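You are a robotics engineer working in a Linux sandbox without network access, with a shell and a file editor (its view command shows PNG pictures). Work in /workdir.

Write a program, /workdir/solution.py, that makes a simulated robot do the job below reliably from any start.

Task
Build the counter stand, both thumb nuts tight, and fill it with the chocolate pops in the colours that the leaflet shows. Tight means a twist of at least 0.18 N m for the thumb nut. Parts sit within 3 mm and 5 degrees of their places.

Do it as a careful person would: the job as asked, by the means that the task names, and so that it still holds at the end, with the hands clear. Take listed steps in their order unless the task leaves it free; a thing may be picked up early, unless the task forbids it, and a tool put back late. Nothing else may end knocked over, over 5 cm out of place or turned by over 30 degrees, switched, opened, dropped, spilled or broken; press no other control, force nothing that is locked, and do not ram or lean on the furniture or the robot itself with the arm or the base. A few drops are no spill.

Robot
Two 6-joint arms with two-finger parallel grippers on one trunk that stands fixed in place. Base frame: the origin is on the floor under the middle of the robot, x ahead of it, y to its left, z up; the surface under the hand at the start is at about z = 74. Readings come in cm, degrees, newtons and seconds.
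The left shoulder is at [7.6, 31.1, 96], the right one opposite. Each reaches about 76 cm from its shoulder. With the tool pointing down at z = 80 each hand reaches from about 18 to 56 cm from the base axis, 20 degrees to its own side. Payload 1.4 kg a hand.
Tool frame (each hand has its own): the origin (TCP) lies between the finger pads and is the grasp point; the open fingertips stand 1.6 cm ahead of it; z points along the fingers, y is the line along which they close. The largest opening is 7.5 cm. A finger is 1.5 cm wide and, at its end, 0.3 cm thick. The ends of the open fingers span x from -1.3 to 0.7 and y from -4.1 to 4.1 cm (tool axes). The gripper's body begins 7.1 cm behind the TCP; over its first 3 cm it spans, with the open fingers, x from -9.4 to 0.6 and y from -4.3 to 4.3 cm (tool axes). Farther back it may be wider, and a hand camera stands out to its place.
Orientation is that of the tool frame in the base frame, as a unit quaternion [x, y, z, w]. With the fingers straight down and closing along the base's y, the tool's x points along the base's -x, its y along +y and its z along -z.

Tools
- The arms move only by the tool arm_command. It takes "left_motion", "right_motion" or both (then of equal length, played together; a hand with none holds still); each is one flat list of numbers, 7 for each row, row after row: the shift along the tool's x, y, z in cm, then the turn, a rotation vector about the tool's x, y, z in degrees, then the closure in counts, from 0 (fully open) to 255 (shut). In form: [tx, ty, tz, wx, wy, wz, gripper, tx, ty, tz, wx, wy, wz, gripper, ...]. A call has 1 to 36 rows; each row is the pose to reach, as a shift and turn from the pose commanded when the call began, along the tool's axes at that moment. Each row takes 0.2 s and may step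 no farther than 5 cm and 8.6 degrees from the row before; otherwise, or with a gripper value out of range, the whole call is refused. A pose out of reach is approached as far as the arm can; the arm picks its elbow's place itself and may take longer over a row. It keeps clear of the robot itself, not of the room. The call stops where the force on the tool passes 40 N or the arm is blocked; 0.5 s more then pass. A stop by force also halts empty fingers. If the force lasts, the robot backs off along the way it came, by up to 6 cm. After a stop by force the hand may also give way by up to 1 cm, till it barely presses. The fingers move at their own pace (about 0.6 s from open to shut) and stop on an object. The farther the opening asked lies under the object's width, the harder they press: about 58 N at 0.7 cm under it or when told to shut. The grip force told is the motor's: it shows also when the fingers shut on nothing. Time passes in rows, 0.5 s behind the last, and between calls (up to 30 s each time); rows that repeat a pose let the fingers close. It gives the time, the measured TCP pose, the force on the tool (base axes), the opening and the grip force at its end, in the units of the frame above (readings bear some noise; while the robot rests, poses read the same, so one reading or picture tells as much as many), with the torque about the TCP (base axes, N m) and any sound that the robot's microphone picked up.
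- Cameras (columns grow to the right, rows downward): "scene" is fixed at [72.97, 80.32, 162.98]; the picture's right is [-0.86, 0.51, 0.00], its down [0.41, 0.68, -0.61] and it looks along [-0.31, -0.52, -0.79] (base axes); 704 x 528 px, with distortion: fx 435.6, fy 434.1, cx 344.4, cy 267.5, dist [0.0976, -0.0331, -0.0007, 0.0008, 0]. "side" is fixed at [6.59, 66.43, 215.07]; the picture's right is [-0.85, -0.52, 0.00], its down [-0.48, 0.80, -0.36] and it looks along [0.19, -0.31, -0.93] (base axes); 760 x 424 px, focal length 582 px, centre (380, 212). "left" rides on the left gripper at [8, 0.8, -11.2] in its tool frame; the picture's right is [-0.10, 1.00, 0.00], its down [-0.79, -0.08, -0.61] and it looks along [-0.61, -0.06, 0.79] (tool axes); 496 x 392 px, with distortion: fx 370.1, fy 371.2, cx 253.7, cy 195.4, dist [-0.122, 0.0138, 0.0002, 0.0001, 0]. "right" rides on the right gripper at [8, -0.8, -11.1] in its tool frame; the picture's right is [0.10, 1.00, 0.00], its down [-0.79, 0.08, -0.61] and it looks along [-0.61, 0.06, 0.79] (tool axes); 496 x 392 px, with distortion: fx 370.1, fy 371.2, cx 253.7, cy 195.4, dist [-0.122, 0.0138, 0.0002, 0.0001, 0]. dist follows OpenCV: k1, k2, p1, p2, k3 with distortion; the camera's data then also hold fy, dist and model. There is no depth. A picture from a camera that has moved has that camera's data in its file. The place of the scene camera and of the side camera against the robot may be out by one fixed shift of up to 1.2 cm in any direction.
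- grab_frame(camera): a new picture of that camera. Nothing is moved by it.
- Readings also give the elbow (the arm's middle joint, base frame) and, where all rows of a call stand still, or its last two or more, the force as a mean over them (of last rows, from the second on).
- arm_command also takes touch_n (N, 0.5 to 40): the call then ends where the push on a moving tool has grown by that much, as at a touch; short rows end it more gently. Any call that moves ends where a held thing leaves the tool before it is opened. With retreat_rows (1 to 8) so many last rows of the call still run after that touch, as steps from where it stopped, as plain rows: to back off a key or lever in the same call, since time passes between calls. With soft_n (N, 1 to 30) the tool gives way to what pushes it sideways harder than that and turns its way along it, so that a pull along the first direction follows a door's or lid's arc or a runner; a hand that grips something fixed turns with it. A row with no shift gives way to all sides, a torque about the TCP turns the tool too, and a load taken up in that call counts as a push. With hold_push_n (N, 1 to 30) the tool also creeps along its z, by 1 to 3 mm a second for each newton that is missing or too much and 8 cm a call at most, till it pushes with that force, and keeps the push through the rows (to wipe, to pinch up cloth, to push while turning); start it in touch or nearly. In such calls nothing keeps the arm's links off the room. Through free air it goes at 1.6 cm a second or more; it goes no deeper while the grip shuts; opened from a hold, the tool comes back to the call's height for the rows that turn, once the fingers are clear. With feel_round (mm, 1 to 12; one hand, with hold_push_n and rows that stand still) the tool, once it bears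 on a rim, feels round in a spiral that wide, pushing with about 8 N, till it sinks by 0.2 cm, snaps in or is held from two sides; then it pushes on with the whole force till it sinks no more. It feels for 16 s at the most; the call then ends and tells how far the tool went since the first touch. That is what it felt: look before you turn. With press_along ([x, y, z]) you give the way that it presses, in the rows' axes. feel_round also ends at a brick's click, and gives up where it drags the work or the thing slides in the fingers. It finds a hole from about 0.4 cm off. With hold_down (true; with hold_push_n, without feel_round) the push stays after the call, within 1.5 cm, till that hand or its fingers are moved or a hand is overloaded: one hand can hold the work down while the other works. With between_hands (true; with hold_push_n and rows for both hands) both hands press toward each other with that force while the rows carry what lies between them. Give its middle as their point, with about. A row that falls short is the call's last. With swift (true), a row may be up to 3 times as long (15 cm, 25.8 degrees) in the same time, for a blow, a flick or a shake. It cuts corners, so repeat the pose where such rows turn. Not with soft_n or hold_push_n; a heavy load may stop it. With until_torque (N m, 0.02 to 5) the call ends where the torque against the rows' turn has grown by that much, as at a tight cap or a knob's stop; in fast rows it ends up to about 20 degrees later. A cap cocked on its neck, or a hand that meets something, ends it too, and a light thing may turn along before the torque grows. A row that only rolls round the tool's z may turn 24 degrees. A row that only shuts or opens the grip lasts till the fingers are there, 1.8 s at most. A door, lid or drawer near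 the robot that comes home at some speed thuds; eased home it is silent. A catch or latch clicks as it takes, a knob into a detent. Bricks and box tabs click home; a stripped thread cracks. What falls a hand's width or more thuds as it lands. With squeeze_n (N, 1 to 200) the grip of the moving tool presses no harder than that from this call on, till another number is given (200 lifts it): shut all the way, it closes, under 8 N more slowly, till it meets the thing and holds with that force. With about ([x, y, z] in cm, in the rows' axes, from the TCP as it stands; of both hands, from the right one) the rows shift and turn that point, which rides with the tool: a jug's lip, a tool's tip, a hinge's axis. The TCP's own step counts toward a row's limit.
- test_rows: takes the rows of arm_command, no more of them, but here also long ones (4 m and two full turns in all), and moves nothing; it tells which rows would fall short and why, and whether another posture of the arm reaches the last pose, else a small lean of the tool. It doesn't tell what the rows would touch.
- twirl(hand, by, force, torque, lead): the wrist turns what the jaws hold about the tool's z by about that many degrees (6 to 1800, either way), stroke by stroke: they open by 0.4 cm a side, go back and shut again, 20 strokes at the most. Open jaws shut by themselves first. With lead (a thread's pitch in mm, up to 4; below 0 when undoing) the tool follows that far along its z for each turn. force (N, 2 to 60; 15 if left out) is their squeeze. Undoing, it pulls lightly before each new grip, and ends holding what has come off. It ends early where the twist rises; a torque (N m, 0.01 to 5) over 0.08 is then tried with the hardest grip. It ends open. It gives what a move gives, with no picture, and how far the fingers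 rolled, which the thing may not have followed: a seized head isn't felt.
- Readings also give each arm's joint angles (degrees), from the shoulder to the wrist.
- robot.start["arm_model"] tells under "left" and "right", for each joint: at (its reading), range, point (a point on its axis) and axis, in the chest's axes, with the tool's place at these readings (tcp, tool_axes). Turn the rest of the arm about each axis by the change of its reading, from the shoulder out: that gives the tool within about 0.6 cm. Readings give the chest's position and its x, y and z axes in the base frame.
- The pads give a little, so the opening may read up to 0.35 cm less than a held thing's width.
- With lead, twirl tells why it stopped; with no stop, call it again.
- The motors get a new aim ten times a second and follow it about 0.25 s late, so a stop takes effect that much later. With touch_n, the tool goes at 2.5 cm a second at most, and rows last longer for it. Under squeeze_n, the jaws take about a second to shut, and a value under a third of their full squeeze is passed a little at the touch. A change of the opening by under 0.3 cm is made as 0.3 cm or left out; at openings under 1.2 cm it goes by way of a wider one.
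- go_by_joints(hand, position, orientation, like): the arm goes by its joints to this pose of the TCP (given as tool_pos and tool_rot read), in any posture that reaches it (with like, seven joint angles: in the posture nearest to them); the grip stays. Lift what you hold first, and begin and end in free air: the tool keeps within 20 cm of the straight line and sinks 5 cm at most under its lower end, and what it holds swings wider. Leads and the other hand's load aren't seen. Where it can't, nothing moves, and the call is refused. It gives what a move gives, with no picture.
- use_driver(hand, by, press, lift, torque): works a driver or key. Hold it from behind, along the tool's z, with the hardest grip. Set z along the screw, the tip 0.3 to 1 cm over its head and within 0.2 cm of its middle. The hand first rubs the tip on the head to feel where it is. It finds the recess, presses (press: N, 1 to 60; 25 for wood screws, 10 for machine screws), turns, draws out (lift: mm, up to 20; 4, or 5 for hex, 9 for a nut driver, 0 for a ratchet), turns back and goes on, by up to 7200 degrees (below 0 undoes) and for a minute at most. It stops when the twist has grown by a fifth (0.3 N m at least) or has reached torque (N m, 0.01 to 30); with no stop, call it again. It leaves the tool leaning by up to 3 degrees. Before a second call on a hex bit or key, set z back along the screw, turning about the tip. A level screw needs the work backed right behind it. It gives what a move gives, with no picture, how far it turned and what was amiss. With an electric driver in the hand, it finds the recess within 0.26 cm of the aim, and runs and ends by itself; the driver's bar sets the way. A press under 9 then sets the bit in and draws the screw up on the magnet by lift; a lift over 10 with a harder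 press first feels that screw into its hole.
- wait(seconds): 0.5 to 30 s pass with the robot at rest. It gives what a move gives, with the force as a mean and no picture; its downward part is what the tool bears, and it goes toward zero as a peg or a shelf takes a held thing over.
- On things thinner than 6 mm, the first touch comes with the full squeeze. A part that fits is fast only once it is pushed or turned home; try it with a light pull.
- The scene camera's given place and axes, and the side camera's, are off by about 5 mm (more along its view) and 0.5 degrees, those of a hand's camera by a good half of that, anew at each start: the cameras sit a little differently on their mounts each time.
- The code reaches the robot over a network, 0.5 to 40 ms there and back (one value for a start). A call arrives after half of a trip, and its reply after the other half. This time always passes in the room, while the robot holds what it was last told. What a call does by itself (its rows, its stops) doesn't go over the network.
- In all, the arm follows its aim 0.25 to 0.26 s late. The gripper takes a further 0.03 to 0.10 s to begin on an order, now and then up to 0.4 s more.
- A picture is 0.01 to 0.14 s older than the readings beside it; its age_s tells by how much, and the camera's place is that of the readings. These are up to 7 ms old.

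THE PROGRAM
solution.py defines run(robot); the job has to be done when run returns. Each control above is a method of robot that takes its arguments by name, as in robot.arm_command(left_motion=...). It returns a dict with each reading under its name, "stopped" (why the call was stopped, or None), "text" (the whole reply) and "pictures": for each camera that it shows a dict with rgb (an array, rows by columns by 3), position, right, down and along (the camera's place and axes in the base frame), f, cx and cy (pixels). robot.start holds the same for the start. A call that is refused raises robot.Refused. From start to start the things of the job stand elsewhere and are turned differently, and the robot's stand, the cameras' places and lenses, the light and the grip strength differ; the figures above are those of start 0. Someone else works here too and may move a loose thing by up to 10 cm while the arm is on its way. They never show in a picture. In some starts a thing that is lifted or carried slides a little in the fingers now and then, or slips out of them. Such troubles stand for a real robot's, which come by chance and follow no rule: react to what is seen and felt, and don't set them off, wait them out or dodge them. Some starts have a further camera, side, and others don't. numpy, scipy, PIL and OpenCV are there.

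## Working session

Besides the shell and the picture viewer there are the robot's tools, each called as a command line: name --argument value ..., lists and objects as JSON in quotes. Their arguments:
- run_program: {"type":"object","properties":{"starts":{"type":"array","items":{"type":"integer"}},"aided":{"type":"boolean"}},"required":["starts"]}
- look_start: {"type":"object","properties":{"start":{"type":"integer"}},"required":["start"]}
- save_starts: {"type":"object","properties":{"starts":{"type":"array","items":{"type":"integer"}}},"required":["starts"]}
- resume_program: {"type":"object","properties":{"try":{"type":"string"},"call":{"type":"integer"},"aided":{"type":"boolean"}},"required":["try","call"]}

Start 0 reads:
clock: 0.0
left_tool_pos: [25.81, 46.89, 102.73]
left_tool_rot: [0.0, 1.0, 0.007, -0.001]
left_wrist_force: [-0.6, -0.2, -0.4]
left_moment: [0.01, 0.01, -0.02]
left_finger_gap: 7.5
left_gripper_force: 0.0
left_joint angles: [-34.5, 5.6, 0.0, 88.0, 86.1, 90.7, -34.5]
left_elbow: [9.8, 32.61, 122.29]
right_tool_pos: [30.75, -13.49, 99.06]
right_tool_rot: [-0.001, 1.0, 0.002, 0.005]
right_wrist_force: [-0.4, -0.4, 0.1]
right_moment: [0.02, 0.04, 0.0]
right_finger_gap: 7.5
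right_gripper_force: 0.0
right_joint angles: [29.6, 13.2, 0.0, 87.3, 78.8, 90.1, 29.5]
right_elbow: [12.99, -26.01, 121.7]
chest position: [-0.01, 0.01, 96.0]
chest axes: [[1.0, 0.0, 0.0], [0.0, 1.0, 0.0], [0.0, 0.0, 1.0]]
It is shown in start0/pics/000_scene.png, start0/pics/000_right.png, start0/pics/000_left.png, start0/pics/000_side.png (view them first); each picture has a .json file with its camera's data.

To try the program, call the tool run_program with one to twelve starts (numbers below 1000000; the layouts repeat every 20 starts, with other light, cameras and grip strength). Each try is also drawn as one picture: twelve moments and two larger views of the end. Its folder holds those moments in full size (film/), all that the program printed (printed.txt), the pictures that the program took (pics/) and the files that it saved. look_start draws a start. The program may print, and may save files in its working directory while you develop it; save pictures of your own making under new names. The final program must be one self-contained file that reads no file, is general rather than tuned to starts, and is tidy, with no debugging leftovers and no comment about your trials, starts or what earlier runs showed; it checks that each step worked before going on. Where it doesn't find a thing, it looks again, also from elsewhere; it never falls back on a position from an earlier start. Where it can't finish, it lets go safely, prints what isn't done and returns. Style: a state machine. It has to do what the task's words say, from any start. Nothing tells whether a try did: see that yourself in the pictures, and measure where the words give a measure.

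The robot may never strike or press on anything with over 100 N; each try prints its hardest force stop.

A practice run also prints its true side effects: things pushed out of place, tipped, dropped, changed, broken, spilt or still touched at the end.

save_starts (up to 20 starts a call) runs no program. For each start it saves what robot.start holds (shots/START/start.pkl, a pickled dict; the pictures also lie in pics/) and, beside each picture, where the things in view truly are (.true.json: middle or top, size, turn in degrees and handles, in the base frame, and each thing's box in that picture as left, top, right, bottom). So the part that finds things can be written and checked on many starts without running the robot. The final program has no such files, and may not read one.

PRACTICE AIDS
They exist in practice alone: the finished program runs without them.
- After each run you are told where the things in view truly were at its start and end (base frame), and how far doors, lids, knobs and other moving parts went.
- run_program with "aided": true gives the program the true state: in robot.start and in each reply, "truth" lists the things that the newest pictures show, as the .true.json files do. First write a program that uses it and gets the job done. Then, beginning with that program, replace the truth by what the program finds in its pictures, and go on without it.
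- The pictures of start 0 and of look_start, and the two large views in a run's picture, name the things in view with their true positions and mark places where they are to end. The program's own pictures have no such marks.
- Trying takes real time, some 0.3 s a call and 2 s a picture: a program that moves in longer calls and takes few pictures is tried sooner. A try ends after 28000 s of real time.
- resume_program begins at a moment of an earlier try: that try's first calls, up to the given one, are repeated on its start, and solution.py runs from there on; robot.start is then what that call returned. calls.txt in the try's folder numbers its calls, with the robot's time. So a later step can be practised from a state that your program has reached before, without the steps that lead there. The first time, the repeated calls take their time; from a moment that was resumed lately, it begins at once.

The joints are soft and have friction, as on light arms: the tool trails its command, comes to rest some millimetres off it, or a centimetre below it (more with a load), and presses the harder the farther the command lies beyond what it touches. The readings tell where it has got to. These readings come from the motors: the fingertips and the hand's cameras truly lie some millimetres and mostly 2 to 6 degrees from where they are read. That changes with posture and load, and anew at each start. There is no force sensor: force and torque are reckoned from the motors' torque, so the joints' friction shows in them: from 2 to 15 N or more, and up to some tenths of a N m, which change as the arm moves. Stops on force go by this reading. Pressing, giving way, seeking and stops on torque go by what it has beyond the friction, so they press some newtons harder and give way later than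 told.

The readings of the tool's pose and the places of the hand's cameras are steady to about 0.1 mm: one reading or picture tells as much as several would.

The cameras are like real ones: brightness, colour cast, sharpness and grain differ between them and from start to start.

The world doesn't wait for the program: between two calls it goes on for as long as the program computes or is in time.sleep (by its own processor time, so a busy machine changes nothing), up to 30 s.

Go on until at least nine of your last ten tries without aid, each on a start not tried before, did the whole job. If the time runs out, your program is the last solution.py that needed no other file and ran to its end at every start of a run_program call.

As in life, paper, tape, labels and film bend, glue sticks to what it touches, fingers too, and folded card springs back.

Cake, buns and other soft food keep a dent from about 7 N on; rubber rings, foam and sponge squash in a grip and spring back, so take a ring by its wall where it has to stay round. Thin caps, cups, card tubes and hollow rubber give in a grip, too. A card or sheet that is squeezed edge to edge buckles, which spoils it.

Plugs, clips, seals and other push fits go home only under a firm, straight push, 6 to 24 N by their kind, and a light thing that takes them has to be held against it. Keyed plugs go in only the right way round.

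```bash
cd /workdir; ls -laR . | head -60; nproc; free -g; python3 --version; pip list 2>/dev/null | head -50
```

```text
.:
total 16
drwxr-xr-x  4 agent agent 4096 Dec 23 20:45 .
drwxr-xr-x 22 root  root  4096 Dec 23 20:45 ..
drwxr-xr-x  2 agent agent 4096 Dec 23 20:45 pics
drwxr-xr-x  3 agent agent 4096 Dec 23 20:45 start0

./pics:
total 8
drwxr-xr-x 2 agent agent 4096 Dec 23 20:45 .
drwxr-xr-x 4 agent agent 4096 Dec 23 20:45 ..

./start0:
total 12
drwxr-xr-x 3 agent agent 4096 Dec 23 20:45 .
drwxr-xr-x 4 agent agent 4096 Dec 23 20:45 ..
drwxr-xr-x 2 agent agent 4096 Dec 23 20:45 pics

./start0/pics:
total 1632
drwxr-xr-x 2 agent agent   4096 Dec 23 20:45 .
drwxr-xr-x 3 agent agent   4096 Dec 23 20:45 ..
-rw-r--r-- 1 agent agent    273 Jan  1  1970 000_left.json
-rw-r--r-- 1 agent agent 283447 Jan  1  1970 000_left.png
-rw-r--r-- 1 agent agent    273 Jan  1  1970 000_right.json
-rw-r--r-- 1 agent agent 227419 Jan  1  1970 000_right.png
-rw-r--r-- 1 agent agent    275 Jan  1  1970 000_scene.json
-rw-r--r-- 1 agent agent 603314 Jan  1  1970 000_scene.png
-rw-r--r-- 1 agent agent    195 Jan  1  1970 000_side.json
-rw-r--r-- 1 agent agent 522921 Jan  1  1970 000_side.png
2
               total        used        free      shared  buff/cache   available
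Mem:               3           0           3           0           0           3
Swap:              0           0           0
Python 3.13.15
```

View /workdir/start0/pics/000_scene.png

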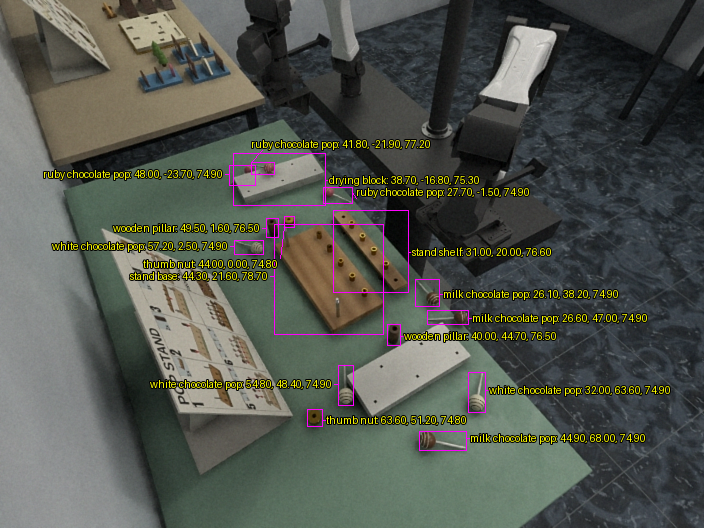

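View /workdir/start0/pics/000_right.png

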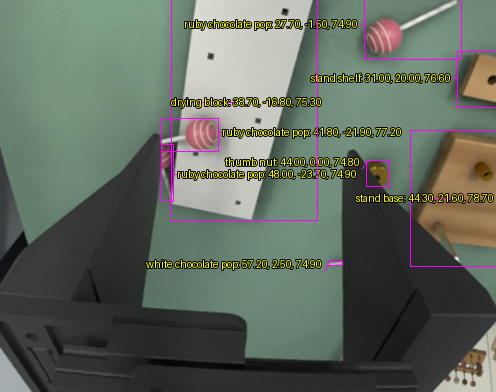

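View /workdir/start0/pics/000_left.png

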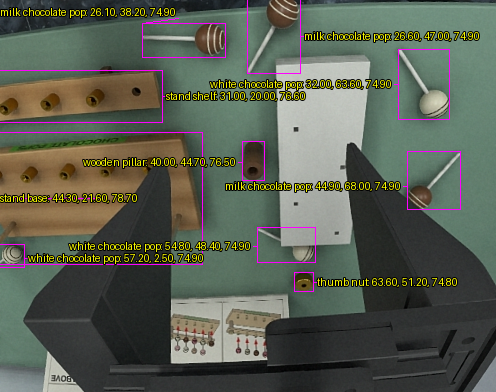

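View /workdir/start0/pics/000_side.png

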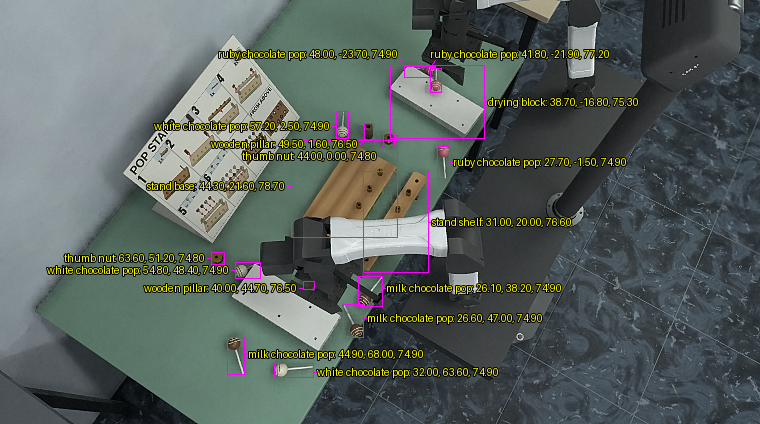

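save_starts --starts '[0,1,2,3,4,5,6,7,8,9,10,11,12,13,14,15,16,17,18,19]'

```text
shots/0: start.pkl, pics/000_scene.true.json, pics/000_right.true.json, pics/000_left.true.json, pics/000_side.true.json
shots/1: start.pkl, pics/000_scene.true.json, pics/000_right.true.json, pics/000_left.true.json, pics/000_side.true.json
shots/2: start.pkl, pics/000_scene.true.json, pics/000_right.true.json, pics/000_left.true.json, pics/000_side.true.json
shots/3: start.pkl, pics/000_scene.true.json, pics/000_right.true.json, pics/000_left.true.json, pics/000_side.true.json
shots/4: start.pkl, pics/000_scene.true.json, pics/000_right.true.json, pics/000_left.true.json, pics/000_side.true.json
shots/5: start.pkl, pics/000_scene.true.json, pics/000_right.true.json, pics/000_left.true.json, pics/000_side.true.json
shots/6: start.pkl, pics/000_scene.true.json, pics/000_right.true.json, pics/000_left.true.json, pics/000_side.true.json
shots/7: start.pkl, pics/000_scene.true.json, pics/000_right.true.json, pics/000_left.true.json, pics/000_side.true.json
shots/8: start.pkl, pics/000_scene.true.json, pics/000_right.true.json, pics/000_left.true.json, pics/000_side.true.json
shots/9: start.pkl, pics/000_scene.true.json, pics/000_right.true.json, pics/000_left.true.json, pics/000_side.true.json
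shots/10: start.pkl, pics/000_scene.true.json, pics/000_right.true.json, pics/000_left.true.json, pics/000_side.true.json
shots/11: start.pkl, pics/000_scene.true.json, pics/000_right.true.json, pics/000_left.true.json, pics/000_side.true.json
shots/12: start.pkl, pics/000_scene.true.json, pics/000_right.true.json, pics/000_left.true.json, pics/000_side.true.json
shots/13: start.pkl, pics/000_scene.true.json, pics/000_right.true.json, pics/000_left.true.json, pics/000_side.true.json
shots/14: start.pkl, pics/000_scene.true.json, pics/000_right.true.json, pics/000_left.true.json, pics/000_side.true.json
shots/15: start.pkl, pics/000_scene.true.json, pics/000_right.true.json, pics/000_left.true.json, pics/000_side.true.json
shots/16: start.pkl, pics/000_scene.true.json, pics/000_right.true.json, pics/000_left.true.json, pics/000_side.true.json
shots/17: start.pkl, pics/000_scene.true.json, pics/000_right.true.json, pics/000_left.true.json, pics/000_side.true.json
shots/18: start.pkl, pics/000_scene.true.json, pics/000_right.true.json, pics/000_left.true.json, pics/000_side.true.json
shots/19: start.pkl, pics/000_scene.true.json, pics/000_right.true.json, pics/000_left.true.json, pics/000_side.true.json
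```

```bash
cd /workdir; ls shots/0 shots/0/pics; cat shots/0/pics/000_scene.true.json; python3 -c "
import pickle
s=pickle.load(open('shots/0/start.pkl','rb'))
for k,v in s.items():
    if k=='pictures':
        for c,p in v.items(): print(c,{a:(b if a!='rgb' else b.shape) for a,b in p.items()})
    else: print(k,':',v)
"; python3 -c "
import sys,os
for p in sys.path:
    if 'site' in p: print(p, os.listdir(p))"
```

```text
shots/0:
pics
start.pkl

shots/0/pics:
000_left.json
000_left.png
000_left.true.json
000_right.json
000_right.png
000_right.true.json
000_scene.json
000_scene.png
000_scene.true.json
000_side.json
000_side.png
000_side.true.json
{"time_s": 0.0, "things": [{"name": "stand base", "centre": [44.3, 21.6, 78.7], "size": [30.0, 14.0, 9.4], "yaw": -89.0, "tilt": 0, "foot_top_z": [74.0, 83.4], "box": [274, 224, 383, 334]}, {"name": "stand shelf", "centre": [31.0, 20.0, 76.6], "size": [29.6, 4.0, 2.8], "yaw": -90.0, "tilt": 0, "foot_top_z": [75.2, 78.0], "box": [333, 210, 408, 292]}, {"name": "wooden pillar", "centre": [40.0, 44.7, 76.5], "size": [2.4, 2.4, 5.0], "yaw": -98.0, "tilt": 0, "foot_top_z": [74.0, 79.0], "box": [387, 324, 400, 345]}, {"name": "wooden pillar", "centre": [49.5, 1.6, 76.5], "size": [2.4, 2.4, 5.0], "yaw": 83.0, "tilt": 0, "foot_top_z": [74.0, 79.0], "box": [266, 218, 278, 237]}, {"name": "milk chocolate pop", "centre": [26.1, 38.2, 74.9], "size": [3.1, 2.9, 8.9], "yaw": 176.0, "tilt": 80, "foot_top_z": [72.7, 77.2], "box": [415, 279, 439, 306]}, {"name": "white chocolate pop", "centre": [57.2, 2.5, 74.9], "size": [3.1, 2.9, 8.9], "yaw": -149.0, "tilt": 80, "foot_top_z": [72.7, 77.2], "box": [234, 240, 263, 254]}, {"name": "ruby chocolate pop", "centre": [27.7, -1.5, 74.9], "size": [3.1, 2.9, 8.9], "yaw": 34.0, "tilt": 80, "foot_top_z":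 [72.7, 77.2], "box": [323, 187, 352, 203]}, {"name": "milk chocolate pop", "centre": [44.9, 68.0, 74.9], "size": [3.1, 2.9, 8.9], "yaw": 52.0, "tilt": 80, "foot_top_z": [72.7, 77.2], "box": [419, 431, 466, 450]}, {"name": "white chocolate pop", "centre": [32.0, 63.6, 74.9], "size": [3.1, 2.9, 8.9], "yaw": 128.0, "tilt": 80, "foot_top_z": [72.7, 77.2], "box": [468, 372, 485, 412]}, {"name": "ruby chocolate pop", "centre": [41.8, -21.9, 77.2], "size": [3.1, 2.9, 8.9], "yaw": 38.0, "tilt": 74, "foot_top_z": [73.9, 80.5], "box": [251, 162, 274, 174]}, {"name": "milk chocolate pop", "centre": [26.6, 47.0, 74.9], "size": [3.1, 2.9, 8.9], "yaw": -122.0, "tilt": 80, "foot_top_z": [72.6, 77.3], "box": [427, 310, 468, 324]}, {"name": "white chocolate pop", "centre": [54.8, 48.4, 74.9], "size": [3.1, 2.9, 8.9], "yaw": 152.0, "tilt": 80, "foot_top_z": [72.7, 77.2], "box": [338, 365, 353, 405]}, {"name": "ruby chocolate pop", "centre": [48.0, -23.7, 74.9], "size": [3.1, 2.9, 8.9], "yaw": -79.0, "tilt": 80, "foot_top_z": [72.7, 77.2], "box": [229, 165, 255, 185]}, {"name": "thumb nut", "centre": [63.6, 51.2, 74.8], "size": [2.9, 2.8, 1.6], "yaw": -52.0, "tilt": 0, "foot_top_z": [74.0, 75.6], "box": [307, 409, 322, 426]}, {"name": "thumb nut", "centre": [44.0, 0.0, 74.8], "size": [2.9, 2.8, 1.6], "yaw": 163.0, "tilt": 0, "foot_top_z": [74.0, 75.6], "box": [284, 216, 294, 227]}, {"name": "drying block", "centre": [38.7, -16.8, 75.3], "size": [9.6, 25.0, 2.6], "yaw": -95.0, "tilt": 0, "foot_top_z": [74.0, 76.6], "box": [233, 153, 325, 205]}]}stopped : None
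text : clock: 0.0
left_tool_pos: [25.81, 46.89, 102.73]
left_tool_rot: [0.0, 1.0, 0.007, -0.001]
left_wrist_force: [-0.6, -0.2, -0.4]
left_moment: [0.01, 0.01, -0.02]
left_finger_gap: 7.5
left_gripper_force: 0.0
left_joint angles: [-34.5, 5.6, 0.0, 88.0, 86.1, 90.7, -34.5]
left_elbow: [9.8, 32.61, 122.29]
right_tool_pos: [30.75, -13.49, 99.06]
right_tool_rot: [-0.001, 1.0, 0.002, 0.005]
right_wrist_force: [-0.4, -0.4, 0.1]
right_moment: [0.02, 0.04, 0.0]
right_finger_gap: 7.5
right_gripper_force: 0.0
right_joint angles: [29.6, 13.2, 0.0, 87.3, 78.8, 90.1, 29.5]
right_elbow: [12.99, -26.01, 121.7]
chest position: [-0.01, 0.01, 96.0]
chest axes: [[1.0, 0.0, 0.0], [0.0, 1.0, 0.0], [0.0, 0.0, 1.0]]
clock : 0.0
left_tool_pos : [25.81, 46.89, 102.73]
left_tool_rot : [0.0, 1.0, 0.007, -0.001]
left_wrist_force : [-0.6, -0.2, -0.4]
left_moment : [0.01, 0.01, -0.02]
left_finger_gap : 7.5
left_gripper_force : 0.0
left_joint angles : [-34.5, 5.6, 0.0, 88.0, 86.1, 90.7, -34.5]
left_elbow : [9.8, 32.61, 122.29]
right_tool_pos : [30.75, -13.49, 99.06]
right_tool_rot : [-0.001, 1.0, 0.002, 0.005]
right_wrist_force : [-0.4, -0.4, 0.1]
right_moment : [0.02, 0.04, 0.0]
right_finger_gap : 7.5
right_gripper_force : 0.0
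right_joint angles : [29.6, 13.2, 0.0, 87.3, 78.8, 90.1, 29.5]
right_elbow : [12.99, -26.01, 121.7]
chest position : [-0.01, 0.01, 96.0]
chest axes : [[1.0, 0.0, 0.0], [0.0, 1.0, 0.0], [0.0, 0.0, 1.0]]
scene {'position': array([ 72.97,  80.32, 162.98]), 'right': array([-0.8599,  0.5104,  0.    ]), 'down': array([ 0.4051,  0.6825, -0.6083]), 'along': array([-0.3105, -0.5231, -0.7937]), 'f': 435.6, 'cx': 344.4, 'cy': 267.5, 'fy': 434.1, 'dist': array([ 0.0976, -0.0331, -0.0007,  0.0008,  0.    ]), 'model': 'radial', 'age_s': 0.111, 'rgb': (528, 704, 3)}
right {'position': array([ 22.63, -14.31, 110.04]), 'right': array([-0.0976,  0.9952,  0.0031]), 'down': array([0.7797, 0.0746, 0.6217]), 'along': array([ 0.6184,  0.063 , -0.7833]), 'f': 370.1, 'cx': 253.7, 'cy': 195.4, 'fy': 371.2, 'dist': array([-1.22e-01,  1.38e-02,  2.00e-04,  1.00e-04,  0.00e+00]), 'model': 'radial', 'age_s': 0.119, 'rgb': (392, 496, 3)}
left {'position': array([ 17.75,  47.56, 113.92]), 'right': array([0.0984, 0.9951, 0.0135]), 'down': array([ 0.7884, -0.0862,  0.6091]), 'along': array([ 0.6073, -0.0492, -0.793 ]), 'f': 370.1, 'cx': 253.7, 'cy': 195.4, 'fy': 371.2, 'dist': array([-1.22e-01,  1.38e-02,  2.00e-04,  1.00e-04,  0.00e+00]), 'model': 'radial', 'age_s': 0.103, 'rgb': (392, 496, 3)}
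side {'position': array([  6.59,  66.43, 215.07]), 'right': array([-0.8544, -0.5196,  0.    ]), 'down': array([-0.4842,  0.7961, -0.363 ]), 'along': array([ 0.1886, -0.3101, -0.9318]), 'f': 582.5, 'cx': 380.0, 'cy': 212.0, 'age_s': 0.105, 'rgb': (424, 760, 3)}
arm_model : {'left': {'at': [-34.5, 5.56, 0.0, 88.0, 86.12, 90.73, -34.5], 'range': [[-148.0, 173.0], [-88.0, 118.0], [0.0, 0.0], [2.0, 175.0], [-88.0, 88.0], [2.0, 178.0], [-118.0, 118.0]], 'point': [[6.0, 30.0, -4.09], [7.65, 31.13, 0.0], [7.65, 31.13, 0.0], [9.76, 32.58, 26.28], [30.22, 46.64, 30.74], [33.5, 48.9, 23.37], [30.24, 46.72, 19.81]], 'axis': [[0.0, 0.0, -1.0], [-0.5665, 0.8241, 0.0], [0.0, 0.0, 0.0], [-0.5665, 0.8241, 0.0], [-0.5665, 0.8241, 0.0], [0.8241, 0.5664, 0.0057], [0.0025, -0.0137, 0.9999]], 'slides': [False, False, False, False, False, False, False], 'tcp': [25.81, 46.89, 6.73], 'tool_axes': [[-1.0, -0.0001, 0.0025], [0.0, 0.9999, 0.0137], [-0.0025, 0.0137, -0.9999]]}, 'right': {'at': [29.58, 13.24, 0.0, 87.26, 78.83, 90.12, 29.51], 'range': [[-148.0, 173.0], [-88.0, 118.0], [0.0, 0.0], [2.0, 175.0], [-88.0, 88.0], [2.0, 178.0], [-118.0, 118.0]], 'point': [[6.0, -30.0, -4.09], [7.74, -29.01, 0.0], [7.74, -29.01, 0.0], [13.0, -26.03, 25.7], [34.9, -13.59, 27.13], [38.41, -11.6, 19.78], [35.01, -13.54, 16.21]], 'axis': [[0.0, 0.0, 1.0], [-0.4937, 0.8696, 0.0], [0.0, 0.0, 0.0], [-0.4937, 0.8696, 0.0], [-0.4937, 0.8696, 0.0], [-0.8696, -0.4937, -0.0118], [0.0113, 0.0041, -0.9999]], 'slides': [False, False, False, False, False, False, False], 'tcp': [30.76, -13.49, 3.06], 'tool_axes': [[-0.9999, -0.0012, -0.0113], [-0.0013, 1.0, 0.0041], [0.0113, 0.0041, -0.9999]]}}
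```

View /workdir/shots/0/pics/000_scene.png

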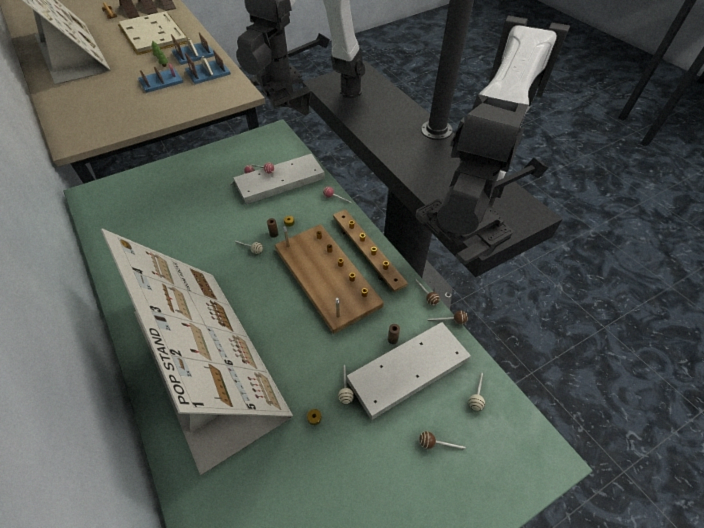

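```bash
cd /workdir; mkdir -p dev v; cat > dev/mont.py <<'E'
import cv2,numpy as np,sys
def mont(ims,cols,out,scale=1.0,labels=None):
    ims=[cv2.resize(i,None,fx=scale,fy=scale,interpolation=cv2.INTER_CUBIC if scale>1 else cv2.INTER_AREA) for i in ims]
    h=max(i.shape[0] for i in ims);w=max(i.shape[1] for i in ims)
    rows=(len(ims)+cols-1)//cols
    M=np.zeros((rows*h,cols*w,3),np.uint8)
    for k,i in enumerate(ims):
        M[(k//cols)*h:(k//cols)*h+i.shape[0],(k%cols)*w:(k%cols)*w+i.shape[1]]=i
        if labels: cv2.putText(M,str(labels[k]),((k%cols)*w+4,(k//cols)*h+16),0,0.55,(0,255,255),1,cv2.LINE_AA)
    cv2.imwrite(out,M)
E
python3 -c "
import sys;sys.path.insert(0,'dev')
from mont import *
for g in range(0,20,4):
    mont([cv2.imread(f'shots/{s}/pics/000_scene.png') for s in range(g,g+4)],2,f'v/sc{g}.png',1.25,list(range(g,g+4)))
"
```

```text
(no output)
```

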